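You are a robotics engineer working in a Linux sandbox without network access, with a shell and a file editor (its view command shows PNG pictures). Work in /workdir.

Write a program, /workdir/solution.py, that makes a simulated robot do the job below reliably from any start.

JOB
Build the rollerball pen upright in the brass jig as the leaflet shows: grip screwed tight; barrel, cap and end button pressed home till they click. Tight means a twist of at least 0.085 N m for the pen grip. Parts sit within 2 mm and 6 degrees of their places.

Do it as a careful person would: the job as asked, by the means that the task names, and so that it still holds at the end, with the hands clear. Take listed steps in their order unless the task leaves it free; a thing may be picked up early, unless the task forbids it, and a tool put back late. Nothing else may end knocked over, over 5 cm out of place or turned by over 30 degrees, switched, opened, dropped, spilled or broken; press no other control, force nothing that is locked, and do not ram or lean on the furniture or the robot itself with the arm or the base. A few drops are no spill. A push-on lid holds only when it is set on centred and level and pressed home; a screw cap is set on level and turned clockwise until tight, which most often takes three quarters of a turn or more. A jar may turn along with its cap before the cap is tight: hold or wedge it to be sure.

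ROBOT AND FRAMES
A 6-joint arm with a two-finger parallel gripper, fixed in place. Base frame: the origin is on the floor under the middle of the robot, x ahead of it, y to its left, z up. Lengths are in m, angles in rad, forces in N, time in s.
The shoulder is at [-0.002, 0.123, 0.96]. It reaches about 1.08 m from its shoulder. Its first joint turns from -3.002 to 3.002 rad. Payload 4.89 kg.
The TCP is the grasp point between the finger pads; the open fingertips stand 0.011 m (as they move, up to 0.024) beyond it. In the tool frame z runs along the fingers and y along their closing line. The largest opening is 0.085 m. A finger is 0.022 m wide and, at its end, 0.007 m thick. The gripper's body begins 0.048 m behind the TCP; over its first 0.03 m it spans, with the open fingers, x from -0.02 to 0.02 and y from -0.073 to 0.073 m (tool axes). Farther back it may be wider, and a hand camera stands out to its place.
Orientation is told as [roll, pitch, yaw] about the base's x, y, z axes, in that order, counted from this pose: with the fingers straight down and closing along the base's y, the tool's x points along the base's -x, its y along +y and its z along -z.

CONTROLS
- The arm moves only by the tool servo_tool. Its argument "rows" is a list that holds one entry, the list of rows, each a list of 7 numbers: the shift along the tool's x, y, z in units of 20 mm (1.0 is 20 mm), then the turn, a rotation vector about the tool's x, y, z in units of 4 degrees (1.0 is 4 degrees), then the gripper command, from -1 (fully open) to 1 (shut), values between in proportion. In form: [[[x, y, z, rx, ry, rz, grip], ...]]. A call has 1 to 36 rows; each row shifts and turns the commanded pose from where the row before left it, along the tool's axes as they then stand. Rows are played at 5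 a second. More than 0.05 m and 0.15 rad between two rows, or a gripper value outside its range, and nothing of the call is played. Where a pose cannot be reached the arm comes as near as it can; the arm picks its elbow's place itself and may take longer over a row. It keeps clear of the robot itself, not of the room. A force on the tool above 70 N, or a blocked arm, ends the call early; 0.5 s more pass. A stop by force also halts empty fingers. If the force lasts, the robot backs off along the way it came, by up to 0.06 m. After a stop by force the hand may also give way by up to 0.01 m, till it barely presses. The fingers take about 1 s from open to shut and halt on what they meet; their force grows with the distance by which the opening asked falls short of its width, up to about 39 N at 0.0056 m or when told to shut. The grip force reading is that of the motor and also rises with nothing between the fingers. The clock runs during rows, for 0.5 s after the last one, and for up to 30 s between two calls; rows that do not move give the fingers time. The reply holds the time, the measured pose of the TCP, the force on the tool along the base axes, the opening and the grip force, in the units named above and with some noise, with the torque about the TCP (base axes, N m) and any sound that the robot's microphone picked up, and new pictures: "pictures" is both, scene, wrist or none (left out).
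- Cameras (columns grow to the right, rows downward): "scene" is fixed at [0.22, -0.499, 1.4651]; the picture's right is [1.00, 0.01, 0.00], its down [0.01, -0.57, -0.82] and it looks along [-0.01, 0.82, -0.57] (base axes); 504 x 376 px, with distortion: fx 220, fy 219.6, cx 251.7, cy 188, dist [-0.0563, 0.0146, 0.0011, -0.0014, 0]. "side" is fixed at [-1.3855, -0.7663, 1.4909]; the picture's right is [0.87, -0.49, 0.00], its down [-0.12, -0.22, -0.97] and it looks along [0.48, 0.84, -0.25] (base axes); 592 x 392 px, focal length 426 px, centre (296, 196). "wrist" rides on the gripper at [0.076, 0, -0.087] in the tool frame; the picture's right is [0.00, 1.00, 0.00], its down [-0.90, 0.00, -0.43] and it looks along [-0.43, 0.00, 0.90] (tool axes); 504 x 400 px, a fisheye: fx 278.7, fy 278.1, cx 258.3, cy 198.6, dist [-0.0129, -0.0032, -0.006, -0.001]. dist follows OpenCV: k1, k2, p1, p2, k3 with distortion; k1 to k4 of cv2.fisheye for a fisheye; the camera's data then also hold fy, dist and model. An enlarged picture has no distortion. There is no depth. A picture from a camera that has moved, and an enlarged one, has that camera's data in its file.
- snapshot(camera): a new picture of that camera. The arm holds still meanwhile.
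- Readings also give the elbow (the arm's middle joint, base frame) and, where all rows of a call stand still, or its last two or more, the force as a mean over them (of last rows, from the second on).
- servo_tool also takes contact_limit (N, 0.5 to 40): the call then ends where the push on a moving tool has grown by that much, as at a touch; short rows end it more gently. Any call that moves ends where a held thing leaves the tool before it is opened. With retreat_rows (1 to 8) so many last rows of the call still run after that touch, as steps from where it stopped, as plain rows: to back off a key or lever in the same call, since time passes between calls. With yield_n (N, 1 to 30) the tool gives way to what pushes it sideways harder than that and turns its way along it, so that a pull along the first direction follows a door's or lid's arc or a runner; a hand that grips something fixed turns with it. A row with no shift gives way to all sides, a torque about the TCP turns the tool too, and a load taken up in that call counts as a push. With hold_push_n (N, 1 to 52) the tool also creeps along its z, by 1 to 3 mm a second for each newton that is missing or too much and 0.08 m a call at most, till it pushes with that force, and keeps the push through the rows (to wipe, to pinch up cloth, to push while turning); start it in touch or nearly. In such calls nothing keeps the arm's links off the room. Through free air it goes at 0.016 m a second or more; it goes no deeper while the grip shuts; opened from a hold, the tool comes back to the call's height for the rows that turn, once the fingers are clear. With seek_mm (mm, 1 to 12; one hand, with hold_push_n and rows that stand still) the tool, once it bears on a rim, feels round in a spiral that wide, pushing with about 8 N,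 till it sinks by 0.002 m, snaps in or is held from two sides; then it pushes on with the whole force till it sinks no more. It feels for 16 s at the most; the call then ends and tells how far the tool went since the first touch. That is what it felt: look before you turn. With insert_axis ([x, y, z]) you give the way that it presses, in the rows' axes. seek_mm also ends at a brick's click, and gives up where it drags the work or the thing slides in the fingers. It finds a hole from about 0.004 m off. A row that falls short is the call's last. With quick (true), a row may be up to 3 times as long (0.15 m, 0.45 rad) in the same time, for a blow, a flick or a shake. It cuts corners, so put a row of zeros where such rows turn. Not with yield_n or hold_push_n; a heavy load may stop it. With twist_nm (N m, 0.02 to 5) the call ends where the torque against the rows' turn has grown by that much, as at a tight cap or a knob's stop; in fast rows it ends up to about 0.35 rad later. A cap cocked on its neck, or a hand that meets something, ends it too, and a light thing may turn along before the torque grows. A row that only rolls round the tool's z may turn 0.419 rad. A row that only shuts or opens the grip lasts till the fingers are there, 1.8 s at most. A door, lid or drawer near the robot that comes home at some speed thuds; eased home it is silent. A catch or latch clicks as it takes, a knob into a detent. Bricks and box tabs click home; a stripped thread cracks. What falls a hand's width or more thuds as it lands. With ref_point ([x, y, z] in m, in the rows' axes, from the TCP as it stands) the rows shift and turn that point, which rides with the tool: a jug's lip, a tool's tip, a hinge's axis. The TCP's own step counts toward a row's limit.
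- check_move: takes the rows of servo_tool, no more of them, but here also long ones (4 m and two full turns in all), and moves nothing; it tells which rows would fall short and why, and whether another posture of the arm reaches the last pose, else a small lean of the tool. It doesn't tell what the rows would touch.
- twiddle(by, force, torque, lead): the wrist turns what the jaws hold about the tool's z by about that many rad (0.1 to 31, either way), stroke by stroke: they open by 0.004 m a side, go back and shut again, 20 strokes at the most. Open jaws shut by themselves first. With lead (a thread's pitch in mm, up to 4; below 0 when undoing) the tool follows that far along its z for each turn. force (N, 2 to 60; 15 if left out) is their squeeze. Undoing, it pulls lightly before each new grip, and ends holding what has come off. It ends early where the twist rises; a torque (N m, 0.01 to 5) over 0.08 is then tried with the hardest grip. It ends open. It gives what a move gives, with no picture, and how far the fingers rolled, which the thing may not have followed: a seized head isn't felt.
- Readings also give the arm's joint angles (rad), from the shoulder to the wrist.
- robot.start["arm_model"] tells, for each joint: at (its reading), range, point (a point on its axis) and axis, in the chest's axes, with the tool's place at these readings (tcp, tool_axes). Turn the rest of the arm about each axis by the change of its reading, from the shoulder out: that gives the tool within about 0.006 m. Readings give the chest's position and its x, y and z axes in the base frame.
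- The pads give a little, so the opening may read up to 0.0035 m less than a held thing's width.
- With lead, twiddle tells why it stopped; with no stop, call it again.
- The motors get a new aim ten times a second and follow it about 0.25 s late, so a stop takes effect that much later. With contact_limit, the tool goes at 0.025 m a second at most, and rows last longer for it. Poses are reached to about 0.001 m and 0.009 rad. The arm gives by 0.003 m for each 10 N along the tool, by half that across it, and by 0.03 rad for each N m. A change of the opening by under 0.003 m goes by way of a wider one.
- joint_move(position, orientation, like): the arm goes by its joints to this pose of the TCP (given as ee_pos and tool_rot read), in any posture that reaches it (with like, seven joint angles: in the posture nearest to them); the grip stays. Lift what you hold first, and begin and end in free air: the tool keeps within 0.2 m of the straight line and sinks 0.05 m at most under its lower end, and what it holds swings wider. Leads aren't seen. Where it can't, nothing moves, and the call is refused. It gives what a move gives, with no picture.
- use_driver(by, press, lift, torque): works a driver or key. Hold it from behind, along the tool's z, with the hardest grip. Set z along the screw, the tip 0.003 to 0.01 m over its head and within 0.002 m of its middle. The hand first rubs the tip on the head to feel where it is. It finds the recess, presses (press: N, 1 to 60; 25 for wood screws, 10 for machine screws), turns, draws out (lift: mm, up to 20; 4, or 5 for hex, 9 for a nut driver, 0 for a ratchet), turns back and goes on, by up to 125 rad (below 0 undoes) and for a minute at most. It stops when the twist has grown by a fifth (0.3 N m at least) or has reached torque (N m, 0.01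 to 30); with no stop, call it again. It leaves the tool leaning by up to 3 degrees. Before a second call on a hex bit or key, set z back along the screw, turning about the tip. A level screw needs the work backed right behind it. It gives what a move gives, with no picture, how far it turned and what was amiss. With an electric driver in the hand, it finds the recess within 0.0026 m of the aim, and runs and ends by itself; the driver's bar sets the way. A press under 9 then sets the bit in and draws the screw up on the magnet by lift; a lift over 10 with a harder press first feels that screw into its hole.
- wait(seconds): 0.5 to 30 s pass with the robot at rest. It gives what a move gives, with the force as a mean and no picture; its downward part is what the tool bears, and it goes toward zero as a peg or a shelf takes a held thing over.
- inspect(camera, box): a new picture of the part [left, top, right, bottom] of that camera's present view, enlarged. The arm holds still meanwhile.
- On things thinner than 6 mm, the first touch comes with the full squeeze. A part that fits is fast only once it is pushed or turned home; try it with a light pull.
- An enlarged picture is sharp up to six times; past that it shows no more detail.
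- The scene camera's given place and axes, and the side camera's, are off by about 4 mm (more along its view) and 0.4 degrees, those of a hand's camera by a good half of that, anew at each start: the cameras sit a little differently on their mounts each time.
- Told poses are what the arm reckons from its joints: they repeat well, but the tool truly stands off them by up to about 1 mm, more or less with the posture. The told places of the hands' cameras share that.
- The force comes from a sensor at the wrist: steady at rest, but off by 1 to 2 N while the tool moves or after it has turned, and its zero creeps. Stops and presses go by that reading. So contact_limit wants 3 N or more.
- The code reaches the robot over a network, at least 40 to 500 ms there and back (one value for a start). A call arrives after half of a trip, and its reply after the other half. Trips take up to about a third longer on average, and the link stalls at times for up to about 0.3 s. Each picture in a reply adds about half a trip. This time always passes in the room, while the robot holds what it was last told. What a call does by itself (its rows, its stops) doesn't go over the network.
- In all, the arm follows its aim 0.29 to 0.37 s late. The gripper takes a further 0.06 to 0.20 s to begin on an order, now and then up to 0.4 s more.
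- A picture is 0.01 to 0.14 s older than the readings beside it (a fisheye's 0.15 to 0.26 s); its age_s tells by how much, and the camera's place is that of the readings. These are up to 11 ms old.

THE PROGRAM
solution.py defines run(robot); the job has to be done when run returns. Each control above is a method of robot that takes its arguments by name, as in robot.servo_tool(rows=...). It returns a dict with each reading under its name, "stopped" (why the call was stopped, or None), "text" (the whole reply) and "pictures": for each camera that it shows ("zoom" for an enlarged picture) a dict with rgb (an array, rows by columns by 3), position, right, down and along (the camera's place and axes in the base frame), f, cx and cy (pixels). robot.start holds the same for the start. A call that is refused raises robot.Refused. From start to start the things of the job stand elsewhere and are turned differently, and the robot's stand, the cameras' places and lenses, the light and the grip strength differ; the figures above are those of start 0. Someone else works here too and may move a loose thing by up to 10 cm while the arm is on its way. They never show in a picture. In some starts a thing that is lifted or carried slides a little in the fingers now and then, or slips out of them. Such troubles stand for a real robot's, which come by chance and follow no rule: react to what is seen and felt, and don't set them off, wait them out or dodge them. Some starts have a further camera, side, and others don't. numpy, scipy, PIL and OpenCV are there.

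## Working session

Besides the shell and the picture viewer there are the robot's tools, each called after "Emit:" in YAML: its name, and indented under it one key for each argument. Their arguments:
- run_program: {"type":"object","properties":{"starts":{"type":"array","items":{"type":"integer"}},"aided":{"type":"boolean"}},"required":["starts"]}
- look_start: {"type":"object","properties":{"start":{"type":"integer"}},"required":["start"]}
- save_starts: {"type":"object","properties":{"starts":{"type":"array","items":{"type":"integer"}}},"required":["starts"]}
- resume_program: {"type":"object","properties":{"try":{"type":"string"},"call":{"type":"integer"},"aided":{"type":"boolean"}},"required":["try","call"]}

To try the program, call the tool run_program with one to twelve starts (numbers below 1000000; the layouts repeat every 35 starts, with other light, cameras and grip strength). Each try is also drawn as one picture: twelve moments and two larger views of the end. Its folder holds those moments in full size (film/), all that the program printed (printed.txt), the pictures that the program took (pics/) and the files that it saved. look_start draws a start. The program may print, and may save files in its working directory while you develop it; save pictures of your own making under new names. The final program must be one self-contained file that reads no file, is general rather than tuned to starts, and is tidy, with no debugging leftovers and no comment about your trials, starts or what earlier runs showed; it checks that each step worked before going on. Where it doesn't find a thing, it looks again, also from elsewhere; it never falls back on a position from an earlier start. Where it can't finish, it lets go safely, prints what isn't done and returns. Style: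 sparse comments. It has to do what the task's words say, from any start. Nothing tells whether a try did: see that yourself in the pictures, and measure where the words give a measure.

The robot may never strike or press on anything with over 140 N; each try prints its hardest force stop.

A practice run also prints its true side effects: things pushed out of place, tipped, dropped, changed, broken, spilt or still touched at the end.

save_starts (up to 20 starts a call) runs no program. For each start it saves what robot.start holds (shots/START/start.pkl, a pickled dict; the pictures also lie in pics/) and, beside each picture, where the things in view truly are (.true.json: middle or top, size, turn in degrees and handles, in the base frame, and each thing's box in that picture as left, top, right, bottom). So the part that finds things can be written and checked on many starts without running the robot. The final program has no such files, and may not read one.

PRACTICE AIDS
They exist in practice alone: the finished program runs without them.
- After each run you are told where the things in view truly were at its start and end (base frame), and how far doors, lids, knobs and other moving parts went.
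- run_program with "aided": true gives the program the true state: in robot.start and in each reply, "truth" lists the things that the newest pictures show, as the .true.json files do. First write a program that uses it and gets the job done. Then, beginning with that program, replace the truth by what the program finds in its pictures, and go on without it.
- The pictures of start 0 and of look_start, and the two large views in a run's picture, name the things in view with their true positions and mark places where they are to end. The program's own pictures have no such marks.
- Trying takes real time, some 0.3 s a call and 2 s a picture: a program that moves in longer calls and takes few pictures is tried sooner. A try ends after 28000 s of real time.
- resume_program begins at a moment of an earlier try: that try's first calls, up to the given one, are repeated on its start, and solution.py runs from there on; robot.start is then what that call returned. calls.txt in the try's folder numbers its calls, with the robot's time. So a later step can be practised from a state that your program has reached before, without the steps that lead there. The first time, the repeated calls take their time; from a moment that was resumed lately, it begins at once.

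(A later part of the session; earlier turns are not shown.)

```bash
cd /workdir; cat src/i_job.py
```

```text
# ---------------------------------------------------------------- building the pen

TOUCH, HARD_PUSH = 3.5, 35
TIGHT, THREAD_PITCH = 0.12, 1.0
ENTERED = 2.8 * MM
HOPS = 0.9 * MM * np.array([(0, 0), (1, 0), (-1, 0), (0, 1), (0, -1), (2, 0), (-2, 0), (1, 1), (-1, -1), (1, -1), (-1, 1)])


def pad_axes(hand):
    """Level along the pads towards the camera's side, across the pads, and up."""
    across = unit(hand.R[:, 1] * [1, 1, 0])
    return np.c_[np.cross(UP, across), across, UP] * [1, -1, 1]


def squeezed(grasp, solid):
    """The grasp once the pads have laid the part's axis between them."""
    flat = abs(grasp.axis[1]) > 0.7
    laid = unit(grasp.axis * ([0, 1, 0] if flat else [1, 0, 1]))
    grasp = turned(grasp, swing(grasp.axis, laid), (solid.min(0) + solid.max(0)) / 2)
    across = grasp(solid)[:, 1]
    return grasp.shifted(-(across.min() + across.max()) / 2 * Y)


def turned(pose, vector, pivot):
    R = turn(vector) @ pose.R
    return Pose(pose(pivot) - R @ pivot, R)


def rolled(pose, angle):
    return pose @ upright((0, 0, 0), angle)


class Job(Bench):
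    """Takes the parts one by one to the pen."""

    def __init__(self, robot):
        super().__init__(robot)
        self.detours, self.done, self.screwed = collections.Counter(), [], False

    def best_fit(self, part, starts, views, spread, **options):
        """Fits the part from each start; a later start has to be clearly better to win."""
        others = self.things(part)
        maps, rest = [view.evidence for view in views], [view.unexplained(others) for view in views]
        fits = [refine(part.shape, start, views, spread, others, **options) for start in starts]
        fits = [(pose, support * likeness(part, pose, views, maps, rest, others)) for pose, support in fits]
        return max([(fits[0][0], 1.15 * fits[0][1]), *fits[1:]], key=lambda fit: fit[1])

    def approach(self, part):
        """Brings the open hand over the part and makes sure that it is still there."""
        doubted = None
        for _ in range(5):
            seen = self.loose[part]
            plan = Planner(self, part).plan(seen, choosy=not self.detours[part])
            self.arm.grip(plan.opening)
            self.travel(plan.hand)
            held_at = part.zone.mean() * UP
            views = [self.look(seen(held_at), max(0.025, 0.4 * part.length))]
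            pose, quality = self.best_fit(part, [seen], views, [1.5 * MM, 1.5 * MM, 0, 0.01, 0.01, 0.04], pivot=held_at)
            if quality > 0.6 * SURE:
                self.loose[part] = pose
                if np.linalg.norm(pose(held_at) - seen(held_at)) < 2.5 * MM:
                    return plan._replace(hand=plan.hand.shifted(pose(held_at) - seen(held_at)))
            elif doubted and np.linalg.norm(doubted.p - seen.p) < 2 * MM:
                return plan
            else:
                doubted = seen
                self.find_again(part, seen.p)
        raise Trouble(f"the {part.name} is not where it was seen")

    def pick(self, part, plan):
        arm = self.arm
        arm.centre(np.zeros(3), plan.hand.p)
        arm.descend(arm.pose.p[2] - plan.hand.p[2], 5, 5 * MM, 1.2 * MM)
        if arm.pose.p[2] > plan.hand.p[2] + 2 * MM:
            raise Trouble("the fingers met something")
        grasp = squeezed(arm.pose.inverse() @ self.loose[part], plan.solid)
        arm.grip(0.0)
        if part.period and abs(grasp.axis[1]) < 0.7:
            on_flats = squeezed(rolled(grasp, wrap(bearing(grasp.R[1]), part.period)), plan.solid)
            if abs(np.ptp(on_flats(plan.solid)[:, 1]) - arm.opening) < 1.4 * MM:
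                grasp = on_flats
        width = np.ptp(grasp(plan.solid)[:, 1])
        if abs(arm.opening - width) > min(3.5 * MM, width / 2):
            raise Trouble(f"the fingers missed the {part.name}")
        self.held, self.grasp = part, grasp
        del self.loose[part]

    def holding(self):
        return self.held and self.arm.asked == 0 and self.arm.opening > 2 * MM

    def carried(self):
        return self.arm.pose @ self.grasp

    def let_go(self, opening, places):
        """Eases off, opens, and notes where the part was left."""
        arm = self.arm
        if arm.pose.p[2] > arm.aim.p[2] + 1.2 * MM:
            arm.rise(arm.pose.p[2] - arm.aim.p[2])
        places[self.held], self.held = self.carried(), None
        arm.grip(opening)
        self.travel(arm.aim)

    def put_down(self, goal, opening):
        part, arm = self.held, self.arm
        self.travel(goal)
        arm.descend(arm.pose.p[2] - goal.p[2] + 1.5 * MM, TOUCH)
        self.let_go(opening, self.loose)
        self.detours[part] += 1

    def pen_top(self):
        tops = [pose.p[2] + part.length for part, pose in self.built.items()]
        return max(tops, default=self.jig.p[2] + BARREL.mouth)

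    def fit_grasp(self, views):
        """Where the held part is: as it was picked, unless a slide or a turn in the fingers fits clearly better."""
        part, hand, corners = self.held, self.arm.pose, self.held.shape.corners
        options = dict(axes=pad_axes(hand), pivot=part.zone.mean() * UP)
        (along, across, _), roll = options["axes"].T, 0.08 if part is CLIP else 0.005
        starts = [self.carried()]
        if part is CLIP:
            starts += [hand @ squeezed(rolled(self.grasp, angle), corners) for angle in (-0.8, -0.4, 0.4, 0.8)]
        firm = self.best_fit(part, starts, views, [0.8 * MM, 0.8 * MM, 0.5 * MM, 0.006, 0.015, roll], **options)
        guess = Pose(starts[0].p, firm[0].R)
        starts = [guess.shifted(by * MM * UP) for by in (0, 3, 6, -3, -6, -9, -12, -16, -20)]
        starts += [guess.shifted(by * MM * along) for by in (-6, -3, 3, 6)]
        starts += [turned(guess, across * by, options["pivot"]) for by in (-0.3, -0.2, -0.1, -0.05, 0.05, 0.1, 0.2, 0.3)]
        for _ in range(2):
            slid = self.best_fit(part, starts, views, [3 * MM, 0.8 * MM, 4 * MM, 0.006, 0.06, roll], reach=2 * MM, **options)
            starts = [slid[0]]
        return slid if slid[1] > 1.25 * firm[1] + 0.04 else firm

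    def measure_grasp(self):
        part, guess = self.held, self.carried()
        corners = part.shape.corners
        views = [self.look(guess((corners.min(0) + corners.max(0)) / 2), 0.016 + 0.5 * np.ptp(corners[:, 2]))]
        if part.length > 0.06:
            views.append(self.look(guess.p, 0.025))
        pose, quality = self.fit_grasp(views)
        if quality > 0.5 * SURE:
            self.grasp = self.arm.pose.inverse() @ pose
        return quality

    def measure_pen(self, part):
        """The pen has play in the jig: sees where its axis is at the part's mouth."""
        base, mouth = part.base, self.jig.p + part.mouth * UP
        shape, pose = (base.shape, self.built[base]) if base else (JIG, self.jig)
        others = [thing for thing in self.things() if thing[0] is not shape]
        if self.held:
            others.append((self.held.shape, self.carried()))
        play = 0.012 if base else 0
        fit, support = refine(shape, pose, [self.look(mouth - 4 * MM * UP, 0.025)], [0.6 * MM, 0.6 * MM, 0, play, play, 0.03],
                              others, pivot=pose.local(self.jig.p + 0.03 * UP))
        return fit(pose.local(mouth)) if support > 0.25 else mouth

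    def line_up(self, opening):
        """Measures part and pen in one look, then holds the part just over its mouth; gives the mouth."""
        part, arm = self.held, self.arm
        for _ in range(3):
            cost, hand = Planner(self, part).seat(self.grasp, opening)
            if not np.isfinite(cost):
                raise Trouble(f"the {part.name} is held badly")
            rise = self.pen_top() + 10 * MM - self.jig.p[2] - part.seat
            self.travel(hand.shifted(rise * UP - 36 * MM * pad_axes(hand)[:, 0]))
            self.measure_grasp()
            if self.carried().axis[2] > np.cos(0.06):
                break
        mouth, now = self.measure_pen(part), self.carried()
        yaw = now.yaw - wrap(now.yaw - self.jig.yaw, part.period) * (part is BARREL or abs(wrap(now.yaw - self.jig.yaw)) < 0.3) if part.period else now.yaw
        aside = 2.5 * MM * level(yaw) * (part is CLIP)
        height = max(now.p[2], self.pen_top() + 5 * MM - part.shape.corners[:, 2].min())
        over = upright([*(mouth + aside)[:2], height], yaw) @ self.grasp.inverse()
        arm.move(arm.aim.shifted((height - now.p[2]) * UP), over, step=0.012)
        arm.centre(self.grasp.p, mouth + aside)
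        arm.descend(self.carried().p[2] - mouth[2] - 4 * MM, TOUCH, 3 * MM, 1.5 * MM)
        return mouth

    def feel_in(self, mouth):
        """Lowers the held part onto its mouth, and hops about till it goes in."""
        arm, axes, blocked = self.arm, pad_axes(self.arm.pose), []
        for hop in HOPS:
            arm.centre(self.grasp.p, mouth + axes[:, :2] @ hop)
            met = arm.descend(self.carried().p[2] - mouth[2] + 5 * MM, TOUCH, 12 * MM)
            if not self.holding():
                raise Trouble(f"the {self.held.name} slipped out")
            depth = mouth[2] - self.carried().p[2]
            if not met or depth > ENTERED or (blocked and depth > max(0.0, max(blocked) + 2 * MM)):
                return True
            blocked.append(depth)
            arm.rise(2.5 * MM)
        return False

    def insert(self, opening):
        part, arm = self.held, self.arm
        arm.clicked = False
        if not any(self.feel_in(self.line_up(opening)) for _ in range(3)):
            raise Trouble(f"the {part.name} does not go in")
        force = part.click or TOUCH + 1
        beyond = force * GIVE + 1.5 * MM
        arm.descend(self.carried().p[2] - self.jig.p[2] - part.seat + beyond, force, beyond + 5 * MM, (0.6 + 0.02 * force) * MM)
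        self.let_go(opening, self.built)

    def see_on_pen(self, part):
        """Looks at the part from the side; gives its height over its seat, or None if it is not on the pen."""
        left = self.built[part]
        yaw = left.yaw if part is CLIP else self.jig.yaw
        seat = upright(self.jig.p + part.seat * UP, yaw)
        top = seat((part.length - min(part.length / 2, 12 * MM)) * UP)
        views = []
        for _ in range(2):
            for _ in range(2):
                views += self.look_anew(top - 8 * MM * UP * (part is CLIP), 0.03, 0.2, views, part, tilt=0.95, gaze=0.35)
            starts = [seat.shifted(rise * UP) for rise in np.arange(0, min(part.mouth - part.seat + 3 * MM, 0.016), 3 * MM)]
            if part is CLIP:
                starts += [rolled(seat, angle) for angle in np.arange(1, 21) * 0.3]
            spread = [1.5 * MM, 1.5 * MM, 2 * MM, 0.01, 0.01, 0.15 if part is CLIP else 0.03]
            pose, quality = self.best_fit(part, starts, views, spread, pivot=seat.local(top))
            if quality > 0.7 * SURE:
                self.built[part] = upright([*self.jig.p[:2], pose.p[2]], pose.yaw)
                return pose.p[2] - seat.p[2]
        return None

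    def straddle(self, part, height, headings=HEADINGS):
        """Lowers the open upright hand round the pen till the fingertips are at this height."""
        arm = self.arm
        hand = self.fingers_down(self.jig.p + height * UP, part.girth, headings)
        arm.grip(part.girth + 10 * MM)
        self.travel(hand)
        arm.centre(np.zeros(3), self.measure_pen(part))
        if arm.descend(arm.pose.p[2] - hand.p[2], 5, 4 * MM, 1 * MM):
            raise Trouble("the fingers met the pen")

    def screw(self):
        arm = self.arm
        self.straddle(GRIP, GRIP.seat + 5.5 * MM)
        for _ in range(5):
            stopped = arm.note(self.robot.twiddle(by=12.0, lead=THREAD_PITCH, torque=TIGHT))
            arm.aim, arm.asked = arm.pose, arm.opening
            if stopped:
                break
        self.screwed = "torque asked" in (stopped or "")
        self.travel(arm.aim)

    def turn_clip(self):
        arm, yaw = self.arm, self.built[CLIP].yaw
        by, ahead = np.clip(wrap(self.jig.yaw - yaw), -2, 2), bearing(self.jig.p - SHOULDER)
        heading = ahead + wrap(yaw + by / 2 - ahead, np.pi) - by / 2
        self.straddle(CLIP, self.built[CLIP].p[2] - self.jig.p[2] + 1 * MM, [heading])
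        arm.grip(0.0)
        arm.move(Pose(arm.aim.p, turn(UP * by) @ arm.aim.R), turn_step=0.08)
        self.built[CLIP] = rolled(self.built[CLIP], by)
        arm.grip(CLIP.girth + 10 * MM)
        self.travel(arm.aim)

    def secure(self, part):
        """Checks the part on the pen, and does the next thing that it lacks; tells whether it lacked nothing."""
        high = self.see_on_pen(part)
        if high is None:
            self.find_again(part, self.jig.p)
        elif part is GRIP and not self.screwed:
            self.screw()
        elif part.click and (high > 1.5 * MM or not self.arm.clicked):
            self.press_on(self.built[part](part.length * UP), HARD_PUSH)
            self.arm.clicked = True
            self.travel(self.arm.aim)
        elif high > 1.5 * MM:
            self.loose[part] = self.built.pop(part)
        elif part is CLIP and abs(wrap(self.built[part].yaw - self.jig.yaw)) > 0.06:
            self.turn_clip()
        else:
            self.built[part] = upright(self.jig.p + part.seat * UP, self.built[part].yaw)
            return True
        return False

    def empty_hand(self):
        """Lays down what is still held, opens and withdraws."""
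        arm = self.arm
        if self.holding():
            opening = arm.opening + 7 * MM
            lean = np.arccos(-arm.pose.axis[2].clip(-1, 1)) * np.sign(-arm.pose.R[2, 0])
            for goal in itertools.islice(Planner(self, self.held).set_down(self.grasp, opening, lean), 1):
                self.put_down(goal, opening)
        elif self.held:
            self.loose[self.held], self.held = upright([*self.carried().p[:2], self.jig.p[2]]), None
        if not self.held:
            arm.grip(max(arm.opening + 6 * MM, 0.02))
        self.travel(arm.aim)

    def mount(self, part):
        lost = False
        for _ in range(12):
            try:
                if lost:
                    self.empty_hand()
                    if part not in self.built:
                        self.find_again(part, self.loose.get(part, self.jig).p)
                    lost = False
                if part not in self.built:
                    plan = self.approach(part)
                    self.pick(part, plan)
                    if plan.direct:
                        self.insert(plan.opening)
                    else:
                        self.put_down(plan.goal, plan.opening)
                        lost = True
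                elif self.secure(part):
                    return
            except (Trouble, self.robot.Refused) as trouble:
                print(f"{part.name}: {trouble}")
                lost = True
        raise Trouble(f"the {part.name} could not be mounted")

    def build(self):
        self.survey()
        for part in PARTS:
            self.mount(part)
            self.done.append(part)

    def withdraw(self):
        if self.jig:
            self.empty_hand()
            self.arm.rise(0.05, 0.025)


def run(robot):
    job = Job(robot)
    try:
        job.build()
    except (Trouble, robot.Refused) as trouble:
        print(f"Stopped: {trouble}. Not done:", ", ".join(part.name for part in PARTS if part not in job.done))
    with contextlib.suppress(Trouble, robot.Refused):
        job.withdraw()
```

```bash
cd /workdir; cat src/d_vision.py src/e_finding.py
```

```text
# ---------------------------------------------------------------- seeing

WOOD_RGB = np.array([205.0, 175.0, 115.0])
ROUNDS = (1.0, 0.7, 0.5, 0.35, 0.25, 0.15)
FULL, LOG_STEP = 100, 1e-4    # evidence and log brightness are stored as whole numbers


def blur(image, sigma):
    return cv2.GaussianBlur(np.float32(image), (0, 0), sigma)


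def presence(evidence, colours):
    """A picture (0 to 1) of where one of the colours is."""
    return evidence[colours].max(0).clip(min=0) / np.float32(FULL)


class Eye:
    """The wrist camera: its told mount, the error of that mount, and its colour cast."""

    def __init__(self, picture, hand):
        self.centre, self.focal = np.array([picture["cx"], picture["cy"]]), picture["f"]
        self.size = np.array(picture["rgb"].shape[1::-1])
        self.mount = hand.inverse() @ camera_pose(picture)
        self.error = np.zeros(6)
        self.gain = np.ones(3)

    def box(self, hand, point, radius):
        """The part of the fisheye picture that shows a ball about the point."""
        q = (hand @ self.mount).local(point)
        middle = self.centre + self.focal * np.arctan2(np.hypot(q[0], q[1]), q[2]) * unit(q[:2])
        half = np.clip(self.focal * radius / np.linalg.norm(q), self.size[0] / 12, self.size[1] / 2)
        middle = middle.clip(half, self.size - half)
        return [*(middle - half), *(middle + half)]

    def balance(self, view):
        """Takes the colour cast from a view that shows mostly the table."""
        pixels = blur(view.rgb, 0.8).reshape(-1, 3)
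        warm = pixels[(pixels[:, 0] > 1.15 * pixels[:, 2]) & (pixels[:, 0] < 245)]
        low, high = np.percentile(warm.sum(1), [40, 80])
        self.gain = WOOD_RGB / np.median(warm[(warm.sum(1) >= low) & (warm.sum(1) <= high)], 0)


def camera_pose(picture):
    u, _, v = np.linalg.svd(np.c_[picture["right"], picture["down"], picture["along"]])
    return Pose(picture["position"], u @ v)


class View:
    """An enlarged picture, with the evidence that each pixel gives for or against each colour."""

    def __init__(self, picture, hand, opening, eye):
        self.hand, self.opening, self.eye = hand, opening, eye
        self.mount = hand.inverse() @ camera_pose(picture)
        self.focal, self.centre = picture["f"], np.array([picture["cx"], picture["cy"]])
        self.rgb = picture["rgb"]
        self.size = np.array(self.rgb.shape[1::-1])
        self.classify()

    def classify(self):
        raw = blur(self.rgb, 0.8)
        rgb = raw * np.float32(self.eye.gain)
        logs = np.float32(np.log(rgb * (210 / max(np.percentile(rgb[::4, ::4, 0], 85), 60.0)) + 10))
        self.logs = np.uint16(logs.clip(max=6.5) / LOG_STEP)
        r, g, b = cv2.split(logs)
        light, red, yellow = r - np.log(220), r - g, g - b
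        margins = np.empty((8, *r.shape), np.float32)
        margins[BRASS] = (yellow - 0.8 * red - 0.40) / 0.08
        margins[RED] = np.minimum(np.interp(red - yellow, (-0.17, -0.08, 0.1, 0.22), (-1, 0.3, 0.4, 1)), (red - 0.23) / 0.06)
        margins[WALNUT] = np.minimum((red - 0.55 * yellow - 0.06) / 0.04, (0.16 - red + yellow) / 0.08)
        grey = np.minimum((-0.1 - light).clip(min=0) / 0.3, (0.26 - red - yellow) / 0.1)
        margins[BLACK] = np.maximum(np.min([(-1.0 - light) / 0.25, (0.29 - red) / 0.06, (0.56 - yellow) / 0.08], 0), grey)
        margins[WHITE] = np.minimum((light + 0.7) / 0.1, (0.34 - red - yellow) / 0.1)
        margins[BLUE] = np.minimum((-0.04 - red - yellow) / 0.15, np.minimum(b - 4.2, -0.3 - light) / 0.2)
        margins[WOOD] = -np.max(margins[[BRASS, RED, WALNUT, BLACK, WHITE]], 0)
        shade = cv2.morphologyEx(light, cv2.MORPH_BLACKHAT, np.ones((81, 81), np.uint8))
        margins[STEEL] = np.minimum((shade - 0.12) / 0.1, np.minimum(-margins[BRASS], (0.16 - red + yellow) / 0.08))
        glare = (raw[..., :2].min(2) > 248) | ((light > -0.15) & (red + yellow < 0.2))
        margins[BRASS][glare] = margins[BRASS][glare].clip(min=0)
        self.evidence = np.int8(margins.clip(-1, 1) * FULL)

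    @property
    def camera(self):
        return self.hand @ Pose(self.mount.p + self.eye.error[:3], turn(self.eye.error[3:]) @ self.mount.R)

    def project(self, points):
        q = self.camera.local(points)
        return q[..., :2] / q[..., 2:].clip(min=0.01) * self.focal + self.centre

    def ray(self, pixel):
        return unit(self.camera.R @ np.r_[(pixel - self.centre) / self.focal, 1])

    def holds(self, pixels, border=0):
        return np.all((pixels >= border) & (pixels <= self.size - 1 - border), -1)

    def scale(self, point):
        """Pixels to a metre at the point."""
        return self.focal / max(0.05, self.camera.local(point)[2])

    def sample(self, maps, colours, pixels):
        u, v = np.moveaxis(pixels.round().clip(0, self.size - 1).astype(int), -1, 0)
        return maps[colours, v, u] / FULL * self.holds(pixels)

    def hidden(self, points, others):
        mask = np.zeros(len(points), bool)
        for shape, pose in [(hand_shape(self.opening), self.hand), *others]:
            mask |= shape.hides(pose.local(self.camera.p), pose.local(points))
        return mask

    def silhouette(self, solids, margin):
        """The pixels that convex solids cover, widened by so many pixels."""
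        mask = np.zeros(self.size[::-1], np.uint8)
        for corners in solids:
            if self.camera.local(corners)[:, 2].min() > 0.02:
                hull = cv2.convexHull(self.project(corners).round().astype(np.int32))
                cv2.fillConvexPoly(mask, hull, 1)
                cv2.polylines(mask, [hull], True, 1, 2 * int(margin) + 1)
        return mask > 0

    def unexplained(self, others):
        """The evidence, without what the fingers and the other known things account for."""
        maps = self.evidence.copy()
        pieces = [(pose(corners), colour) for shape, pose in [(hand_shape(self.opening), self.hand), *others]
                  for corners, _, colour in shape.pieces]
        for colour, layers in ((WHITE, range(8)), (BRASS, [BRASS]), (RED, [RED]), (BLACK, [BLACK, BLUE]), (WALNUT, [RED])):
            mask = self.silhouette([corners for corners, own in pieces if own == colour], 2)
            for layer in layers:
                own = maps[layer][mask]
                maps[layer][mask] = ((own - 0.4 * FULL) / 0.6).clip(min=-FULL) if colour == WALNUT else own.clip(max=0)
        return maps

    def flat(self, image, points):
        """The image at a raster of points, and which of them it shows."""
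        pixels = self.project(points).astype(np.float32)
        return cv2.remap(image, pixels, None, cv2.INTER_LINEAR, borderMode=cv2.BORDER_REPLICATE), self.holds(pixels, 3)

    def edge_offsets(self, pixels, normals, colours, width):
        """For each outline point: how far along its normal the likeliest edge lies, and its weight."""
        steps = np.arange(-int(2.5 * width) - 4, int(2.5 * width) + 5)
        lines = (pixels[:, None] + steps[:, None] * normals[:, None]).astype(np.float32)
        along = (normals[:, None, ::-1] * [1.5, -1.5]).astype(np.float32)
        profile = np.mean([cv2.remap(self.logs, lines + k * along, None, cv2.INTER_LINEAR, borderMode=cv2.BORDER_REPLICATE)
                           for k in (-1, 0, 1)], 0) * LOG_STEP
        change = profile[:, 2:] - profile[:, :-2]
        grey = change.mean(2)
        strength = (grey ** 2 + 6 * np.sum((change - grey[..., None]) ** 2, 2))[:, 1:-1]
        slope = np.linalg.norm(np.exp(profile[:, 2:]) - np.exp(profile[:, :-2]), axis=2)
        a, b, c = slope[:, :-2], slope[:, 1:-1], slope[:, 2:]
        offsets = steps[2:-2] + (0.5 * (a - c) / np.minimum(a - 2 * b + c, -1e-6)).clip(-0.5, 0.5)
        inside = self.sample(self.evidence, colours[:, None], lines[:, :-4])
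        faint = np.where(np.isin(colours, (WOOD, STEEL)), 0.05, 0.12)[:, None]
        weights = (b > a) * (b >= c) * strength / (strength + faint ** 2) * (0.6 + 0.4 * inside)
        weights = weights * np.exp(-0.5 * (offsets / width) ** 2) * ((colours != WOOD)[:, None] | (grey[:, 1:-1] < 0))
        best = np.arange(len(pixels)), weights.argmax(1)
        return offsets[best], weights[best]


def agreement(shape, places, turns, views, maps, shown=itertools.repeat(1)):
    """For many poses: the area on which the views show the shape's colours, less the area on which they don't."""
    points = shape.skin[:, :3] @ turns.transpose(0, 2, 1) + places[:, None]
    score, area = np.zeros(len(places)), np.zeros(len(places))
    for view, evidence, mask in zip(views, maps, shown):
        if view.holds(view.project(places), -np.abs(shape.skin[:, :3]).max() * view.scale(places[0])).any():
            sight = np.einsum("hi,hij->hj", unit(view.camera.p - places), turns)
            pixels = view.project(points)
            facing = (sight @ shape.skin[:, 3:6].T).clip(min=0) * (shape.skin[:, 6] * mask) * view.holds(pixels)
            score += np.sum(facing * view.sample(evidence, shape.skin[:, 7].astype(int), pixels), 1)
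            area += facing.sum(1)
    return score, area


def in_sight(shape, pose, views, others):
    """For each view: which points of the skin are not covered."""
    points = pose(shape.skin[:, :3] + 0.6 * MM * shape.skin[:, 3:6])
    return [~view.hidden(points, [(shape, pose), *others]) for view in views]


def colour_share(shape, pose, views, maps, others=()):
    score, area = agreement(shape, pose.p[None], pose.R[None], views, maps, in_sight(shape, pose, views, others))
    return max(0, score[0] / (area[0] + 1e-9))


def spill(shape, pose, views, maps, colours):
    """How much of these colours lies just outside the shape's outline."""
    solids, bands = [pose(piece[0]) for piece in shape.pieces], [np.zeros(1)]
    for view, evidence in zip(views, maps):
        inner, outer = (view.silhouette(solids, 1 + margin * view.scale(pose.p)) for margin in (0.6 * MM, 3 * MM))
        bands.append(presence(evidence[:, outer & ~inner], colours))
    return np.mean(np.concatenate(bands) > 0.6)


def climb(shape, pose, views, maps, spread, others=(), axes=np.eye(3), count=120):
    """Improves the colour agreement by random steps within the spread (3 shifts, 3 turns, along the axes)."""
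    chance = np.random.default_rng(0)
    middle = shape.skin[:, :3].mean(0)
    for index, size in enumerate(ROUNDS):
        if index % 3 == 0:
            shown = in_sight(shape, pose, views, others)
        steps = chance.normal(size=(count, 6)) * spread * size * (chance.random((count, 6)) < 0.6)
        steps[0] = 0
        turns = Rotation.from_rotvec(steps[:, 3:] @ axes.T).as_matrix() @ pose.R
        places = pose(middle) + steps[:, :3] @ axes.T - turns @ middle
        score = agreement(shape, places, turns, views, maps, shown)[0]
        pose = Pose(places[score.argmax()], turns[score.argmax()])
    return pose, score.max()


def refine(shape, pose, views, spread, others=(), reach=1.5 * MM, axes=np.eye(3), prior=None, pivot=(0, 0, 0),
           calibrate=False):
    """Fits the shape's outline to the edges in the views; gives the pose and the share of the outline found.

    The unknowns are the pose (within its spread), the error of the camera's mount and a widening of the outline.
    """
    prior, eye = prior or pose, views[0].eye
    spread = np.r_[spread, np.repeat([2 * MM, 0.004], 3) * calibrate, 0.15 * MM] + 1e-7
    support = 0.0
    for index, size in enumerate((1, 1, 0.7, 0.5, 0.35, 0.25, 0.15, 0, 0)):
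        if index % 3 == 0:
            outlines = []
            for view in views:
                outline = shape.outline(pose.local(view.camera.p))
                seen = view.holds(view.project(pose(outline[0])), 3)
                seen[seen] = ~view.hidden(pose(outline[0][seen]), others)
                if seen.sum() > 5:
                    outlines.append((view, *(a[seen] for a in outline)))
            if not outlines:
                return pose, 0.0
        off = np.r_[(pose(pivot) - prior(pivot)) @ axes, turn_vector(pose.R @ prior.R.T) @ axes, eye.error * calibrate, 0]
        matrix, vector, found = np.diag(spread ** -2), -off / spread ** 2, []
        for view, points, across, colours in outlines:
            points, camera = pose(points), view.camera
            pixels = view.project(points)
            normals = unit(view.project(points + 1e-4 * across @ pose.R.T) - pixels)
            scale = view.scale(points.mean(0))
            width = max(1.3, scale * max(0.25 * MM, reach * size))
            offsets, weights = view.edge_offsets(pixels, normals, colours, width)
            q = camera.local(points)
            pull = np.c_[normals, -np.sum(normals * q[:, :2], 1) / q[:, 2]] * view.focal / q[:, 2:] @ camera.R.T
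            rows = np.c_[pull @ axes, np.cross(points - pose(pivot), pull) @ axes,
                         -pull @ view.hand.R, -np.cross(points - camera.p, pull) @ view.hand.R, np.full(len(q), scale)]
            trust = weights * min(1, 60 / len(points)) / width ** 2
            matrix, vector = matrix + rows.T @ (rows * trust[:, None]), vector + rows.T @ (trust * offsets)
            found.append(weights)
        step = np.linalg.solve(matrix, vector)
        R = turn(axes @ step[3:6]) @ pose.R
        pose = Pose(pose(pivot) + axes @ step[:3] - R @ pivot, R)
        eye.error = eye.error + step[6:12] * calibrate
        support = np.concatenate(found).mean()
    return pose, support


# ---------------------------------------------------------------- finding things

class Grid:
    """A square raster on the table."""

    def __init__(self, middle, half, cell):
        self.corner, self.cell, self.count = middle[:2] - half, cell, int(2 * half / cell)

    def cells(self, points):
        return ((points[..., :2] - self.corner) / self.cell).round().astype(np.int32)

    def points(self, heights):
        v, u = np.indices((self.count, self.count)) * self.cell
        return np.dstack([self.corner[0] + u, self.corner[1] + v, heights + 0 * u])

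    def read(self, image, points):
        u, v = np.moveaxis(self.cells(points).clip(0, self.count - 1), -1, 0)
        return image[v, u]

    def relief(self, things, floor, margin=0.0):
        """The height of the things over each cell, each widened by the margin."""
        heights = np.full((self.count, self.count), floor, np.float32)
        solids = [pose(corners) for shape, pose in things for corners, _, _ in shape.pieces]
        for corners in sorted(solids, key=lambda c: c[:, 2].max()):
            hull, top = cv2.convexHull(self.cells(corners)), corners[:, 2].max()
            cv2.fillConvexPoly(heights, hull, top)
            cv2.polylines(heights, [hull], True, top, max(1, round(2 * margin / self.cell)))
        return heights


def spots_in(image, sigma):
    return blur(image, sigma) - blur(image, 4 * sigma)


def mean_over(image, mask):
    return cv2.filter2D(image, -1, mask / mask.sum())


def peaks(image, apart, count, least):
    """Rows and columns of the highest local maxima."""
    found = np.argwhere((image == cv2.dilate(image, np.ones((apart, apart)))) & (image > least))
    return [tuple(cell) for cell in sorted(found, key=lambda cell: -image[tuple(cell)])[:count]]


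def best_placing(shape, places, yaws, views):
    """The upright pose, of all these places and yaws, whose colours agree best."""
    places = np.repeat(places, np.shape(yaws)[-1], 0)
    yaws = np.broadcast_to(yaws, (len(places) // np.shape(yaws)[-1], np.shape(yaws)[-1]))
    turns = Rotation.from_rotvec(yaws.reshape(-1, 1) * UP).as_matrix()
    score, area = agreement(shape, places, turns, views, [view.evidence for view in views])
    best = np.argmax(score / (area + 0.2 * area.max() + 1e-9))
    return Pose(places[best], turns[best])


def jig_hints(view):
    """Rays towards brass on dark walnut, each with its strength."""
    r, g, b = cv2.split(view.logs * LOG_STEP)
    scale = view.focal / 0.75
    brass = spots_in(g - b - 0.8 * (r - g), 8 * MM * scale)
    walnut, dark = spots_in(r - g - 0.3 * (g - b), 20 * MM * scale), spots_in(-g, 20 * MM * scale)
    hint = np.cbrt(brass.clip(min=0) * walnut.clip(min=0) * dark.clip(min=0))
    return [(hint[cell], view.ray(np.array(cell[::-1]))) for cell in peaks(hint, 31, 4, 0.02)]


def guess_jig(view, ray):
    """A rough pose for a jig near a ray of the view."""
    origin, scale = view.camera.p, view.focal / 0.75
    brass = blur(presence(view.evidence, [BRASS]), 8 * MM * scale)
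    away = np.linalg.norm(np.dstack(np.indices(brass.shape)[::-1]) - view.project(origin + ray), axis=2)
    ray = view.ray(np.array(np.unravel_index(np.argmax(brass * (away < 0.03 * scale)), brass.shape)[::-1]))
    for _ in range(2):
        places = origin + ray * np.arange(0.4, 1.2, 0.02)[:, None] - 30 * MM * UP
        pose = best_placing(ROUGH_JIG, places, np.arange(18) * np.pi / 18, [view])
        pose, _ = climb(ROUGH_JIG, pose, [view], [view.evidence], np.array([4 * MM, 4 * MM, 0, 0, 0, 0.1]))
        ray = unit(pose.p + 30 * MM * UP - origin)
    return pose


def fit_jig(views, guess):
    """Fits the jig from several distances along the first view's line of sight; gives pose and quality."""
    sight, fits = guess.p + 25 * MM * UP - views[0].camera.p, []
    for nearer in np.arange(-0.08, 0.25, 0.04):
        pose = guess.shifted(-nearer * sight)
        for reach in (6 * MM, 3 * MM):
            pose, support = refine(JIG, pose, views, [0.05] * 3 + [0, 0, 0.2], reach=reach)
        fits.append((pose, support * colour_share(JIG, pose, views, [view.evidence for view in views])))
    return max(fits, key=lambda fit: fit[1])


def fit_leaflet(views, jig):
    """The leaflet's stand faces the jig from a little way off."""
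    angles, ranges = np.meshgrid(np.radians(np.arange(0, 360, 5)), np.arange(0.14, 0.4, 0.02))
    angles, ranges = angles.reshape(-1, 1), ranges.reshape(-1, 1)
    places = jig.p + ranges * np.c_[np.cos(angles), np.sin(angles), 0 * angles]
    pose = best_placing(ROUGH_LEAFLET, places, angles - np.pi / 2 + np.radians(np.arange(-24, 25, 8)), views)
    maps = [view.evidence for view in views]
    pose, _ = climb(ROUGH_LEAFLET, pose, views, maps, np.array([0.02, 0.02, 0, 0, 0, 0.08]))
    for reach in (0.03, 0.01):
        pose, support = refine(LEAFLET, pose, views, [0.03, 0.03, 3 * MM, 0, 0, 0.1], reach=reach)
    return pose, support * colour_share(ROUGH_LEAFLET, pose, views, maps)


def colour_map(views, maps, colours, points):
    """How much the views agree that a raster of points has one of the colours."""
    total, count = 0.0, 1.0
    for view, evidence in zip(views, maps):
        share, seen = view.flat(blur(presence(evidence, colours), 1.2), points)
        total, count = total + share * seen, count + seen
    return np.float32(total / count)


def fit_slab(shape, views, jig, others, stock=()):
    """Finds a slab of pale wood on the pale table: its top is brighter than its sides and its shadow."""
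    grid = Grid(jig.p, 0.45, 2 * MM)
    maps = [view.evidence for view in views]
    marks = [(part.slots[-1, 0], colour_map(views, maps, part.colours, grid.points(jig.p[2] + (part.slots[0] + part.mark)[2])))
             for part in stock]
    half_length, half_width, top = shape.pieces[0][0].max(0)
    points = grid.points(jig.p[2] + top)
    total, count = np.zeros((*points.shape[:2], 3), np.float32), np.full(points.shape[:2], 0.01, np.float32)
    for view in views:
        wood, seen = view.flat(presence(view.evidence, [WOOD]), points)
        flat = view.flat(blur(view.logs.mean(2) * LOG_STEP, 1.2), points)[0]
        dx, dy = (cv2.Sobel(flat, -1, *order) / 4 for order in ((1, 0), (0, 1)))
        norm = np.sqrt(dx * dx + dy * dy + 0.12 ** 2)
        total += np.dstack([dx / norm, dy / norm, wood]) * seen[..., None]
        count += seen
    dx, dy, wood = cv2.split(total / count[..., None])
    wood[(grid.relief(others, 0) > 0) | (count < 1)] = -1
    reach = int(np.hypot(half_length, half_width) / grid.cell) + 2
    v, u = (np.indices((2 * reach + 1,) * 2) - reach) * grid.cell
    yaws, scores = np.radians(np.arange(0, 180, 2.5)), []
    for c, s in np.float32(np.c_[np.cos(yaws), np.sin(yaws)]):
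        x, y = c * u + s * v, c * v - s * u
        past_end, past_side = np.abs(x) - half_length, np.abs(y) - half_width
        ends, sides = (np.abs(past_end) < grid.cell) & (past_side < 0), (np.abs(past_side) < grid.cell) & (past_end < 0)
        along, across = c * dx + s * dy, c * dy - s * dx
        score = mean_over(wood, (past_end < 0) & (past_side < 0)).clip(min=0) ** 3
        for way in (-1, 1):
            score *= (mean_over(-way * along, ends & (way * x > 0)) + 0.05).clip(min=0) ** 0.5
            score *= (mean_over(-way * across, sides & (way * y > 0)) + 0.05).clip(min=0) ** 0.5
        for slot, mark in marks:
            score *= 0.1 + mean_over(mark, np.hypot(np.abs(x) - slot, y) < 8 * MM)
        scores.append(score.astype(np.float16))
    scores, fits = np.array(scores), []
    for cell in peaks(scores.max(0).astype(np.float32), 15, 3, 0):
        for flip in (0, np.pi):
            pose = upright(points[cell] - UP * top, yaws[scores[(..., *cell)].argmax()] + flip)
            pose, support = refine(shape, pose, views, [5 * MM, 5 * MM, 0, 0, 0, 0.05], others, 2 * MM)
            fits.append((pose, support * float(scores[(..., *cell)].max()) ** 0.5))
    return max(fits, key=lambda fit: fit[1], default=(None, 0.0))


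def part_hints(part, views, maps, grid, ground):
    """Places on the ground (a relief) where the views show a spot of the part's colours."""
    points = grid.points(ground + part.girth / 2)
    hint = spots_in(colour_map(views, maps, part.colours, points), max(part.girth, 10 * MM) / 4 / grid.cell)
    return [(hint[cell], points[cell]) for cell in peaks(hint, 11, 6, max(0.02, 0.25 * hint.max()))]


def distinct(scores, turns, count):
    """The indices of the best attitudes that are unlike each other."""
    left, chosen = np.argsort(-scores), []
    while len(left) and len(chosen) < count:
        chosen.append(left[0])
        left = left[np.sum(turns[left] * turns[left[0]], (1, 2)) < 2.5]
    return chosen


def likeness(part, pose, views, maps, unexplained, others):
    """How well the part's colours fill its outline, and no more than that."""
    within = colour_share(part.rough, pose, views, maps, others)
    return within * (1 - spill(part.shape, pose, views, unexplained, part.colours)) ** 2


def fit_part(part, views, maps, others, spot, floors, rests=None):
    """Tries the part's ways to rest, on floors of these heights, with its mark over the spot."""
    views, maps = zip(*[(view, m) for view, m in zip(views, maps) if view.holds(view.project(spot), -20)] or [(views[0], maps[0])])
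    trials = []
    for turns, floor in itertools.product(rests or part.rests, floors):
        leaning = turns is LEANING
        lowest = (turns[:, 2] @ part.shape.corners.T).min(1)
        places = np.c_[spot[:2] - (turns @ part.mark)[:, :2], floor - lowest]
        shifts = np.r_[[0 * X], 4 * MM * ring_of(6)]
        scores = np.array([agreement(part.rough, places + shift, turns, views, maps)[0] for shift in shifts])
        for best in distinct(scores.max(0), turns, 6 if leaning else 4):
            slide = 3 * MM + (part.length / 6 if abs(turns[best, 2, 2]) < 0.5 else 0)
            spread = np.array([slide, slide, 2 * MM * leaning, 0.2 * leaning, 0.2 * leaning, 0.15])
            pose = Pose(places[best] + shifts[scores[:, best].argmax()], turns[best])
            pose, score = climb(part.rough, pose, views, maps, spread, others)
            trials.append((score * (0.9 if leaning else 1), pose, spread + [0, 0, 0.5 * MM, 0.02, 0.02, 0]))
    trials.sort(key=lambda trial: -trial[0])
    fits = [(None, 0.0)]
    for score, pose, spread in trials[:6]:
        if score > 0.7 * trials[0][0]:
            pose, support = refine(part.shape, pose, views, spread, others, pivot=part.middle)
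            fits.append((pose, support * likeness(part, pose, views, maps, maps, others)))
    return max(fits, key=lambda fit: fit[1])
```

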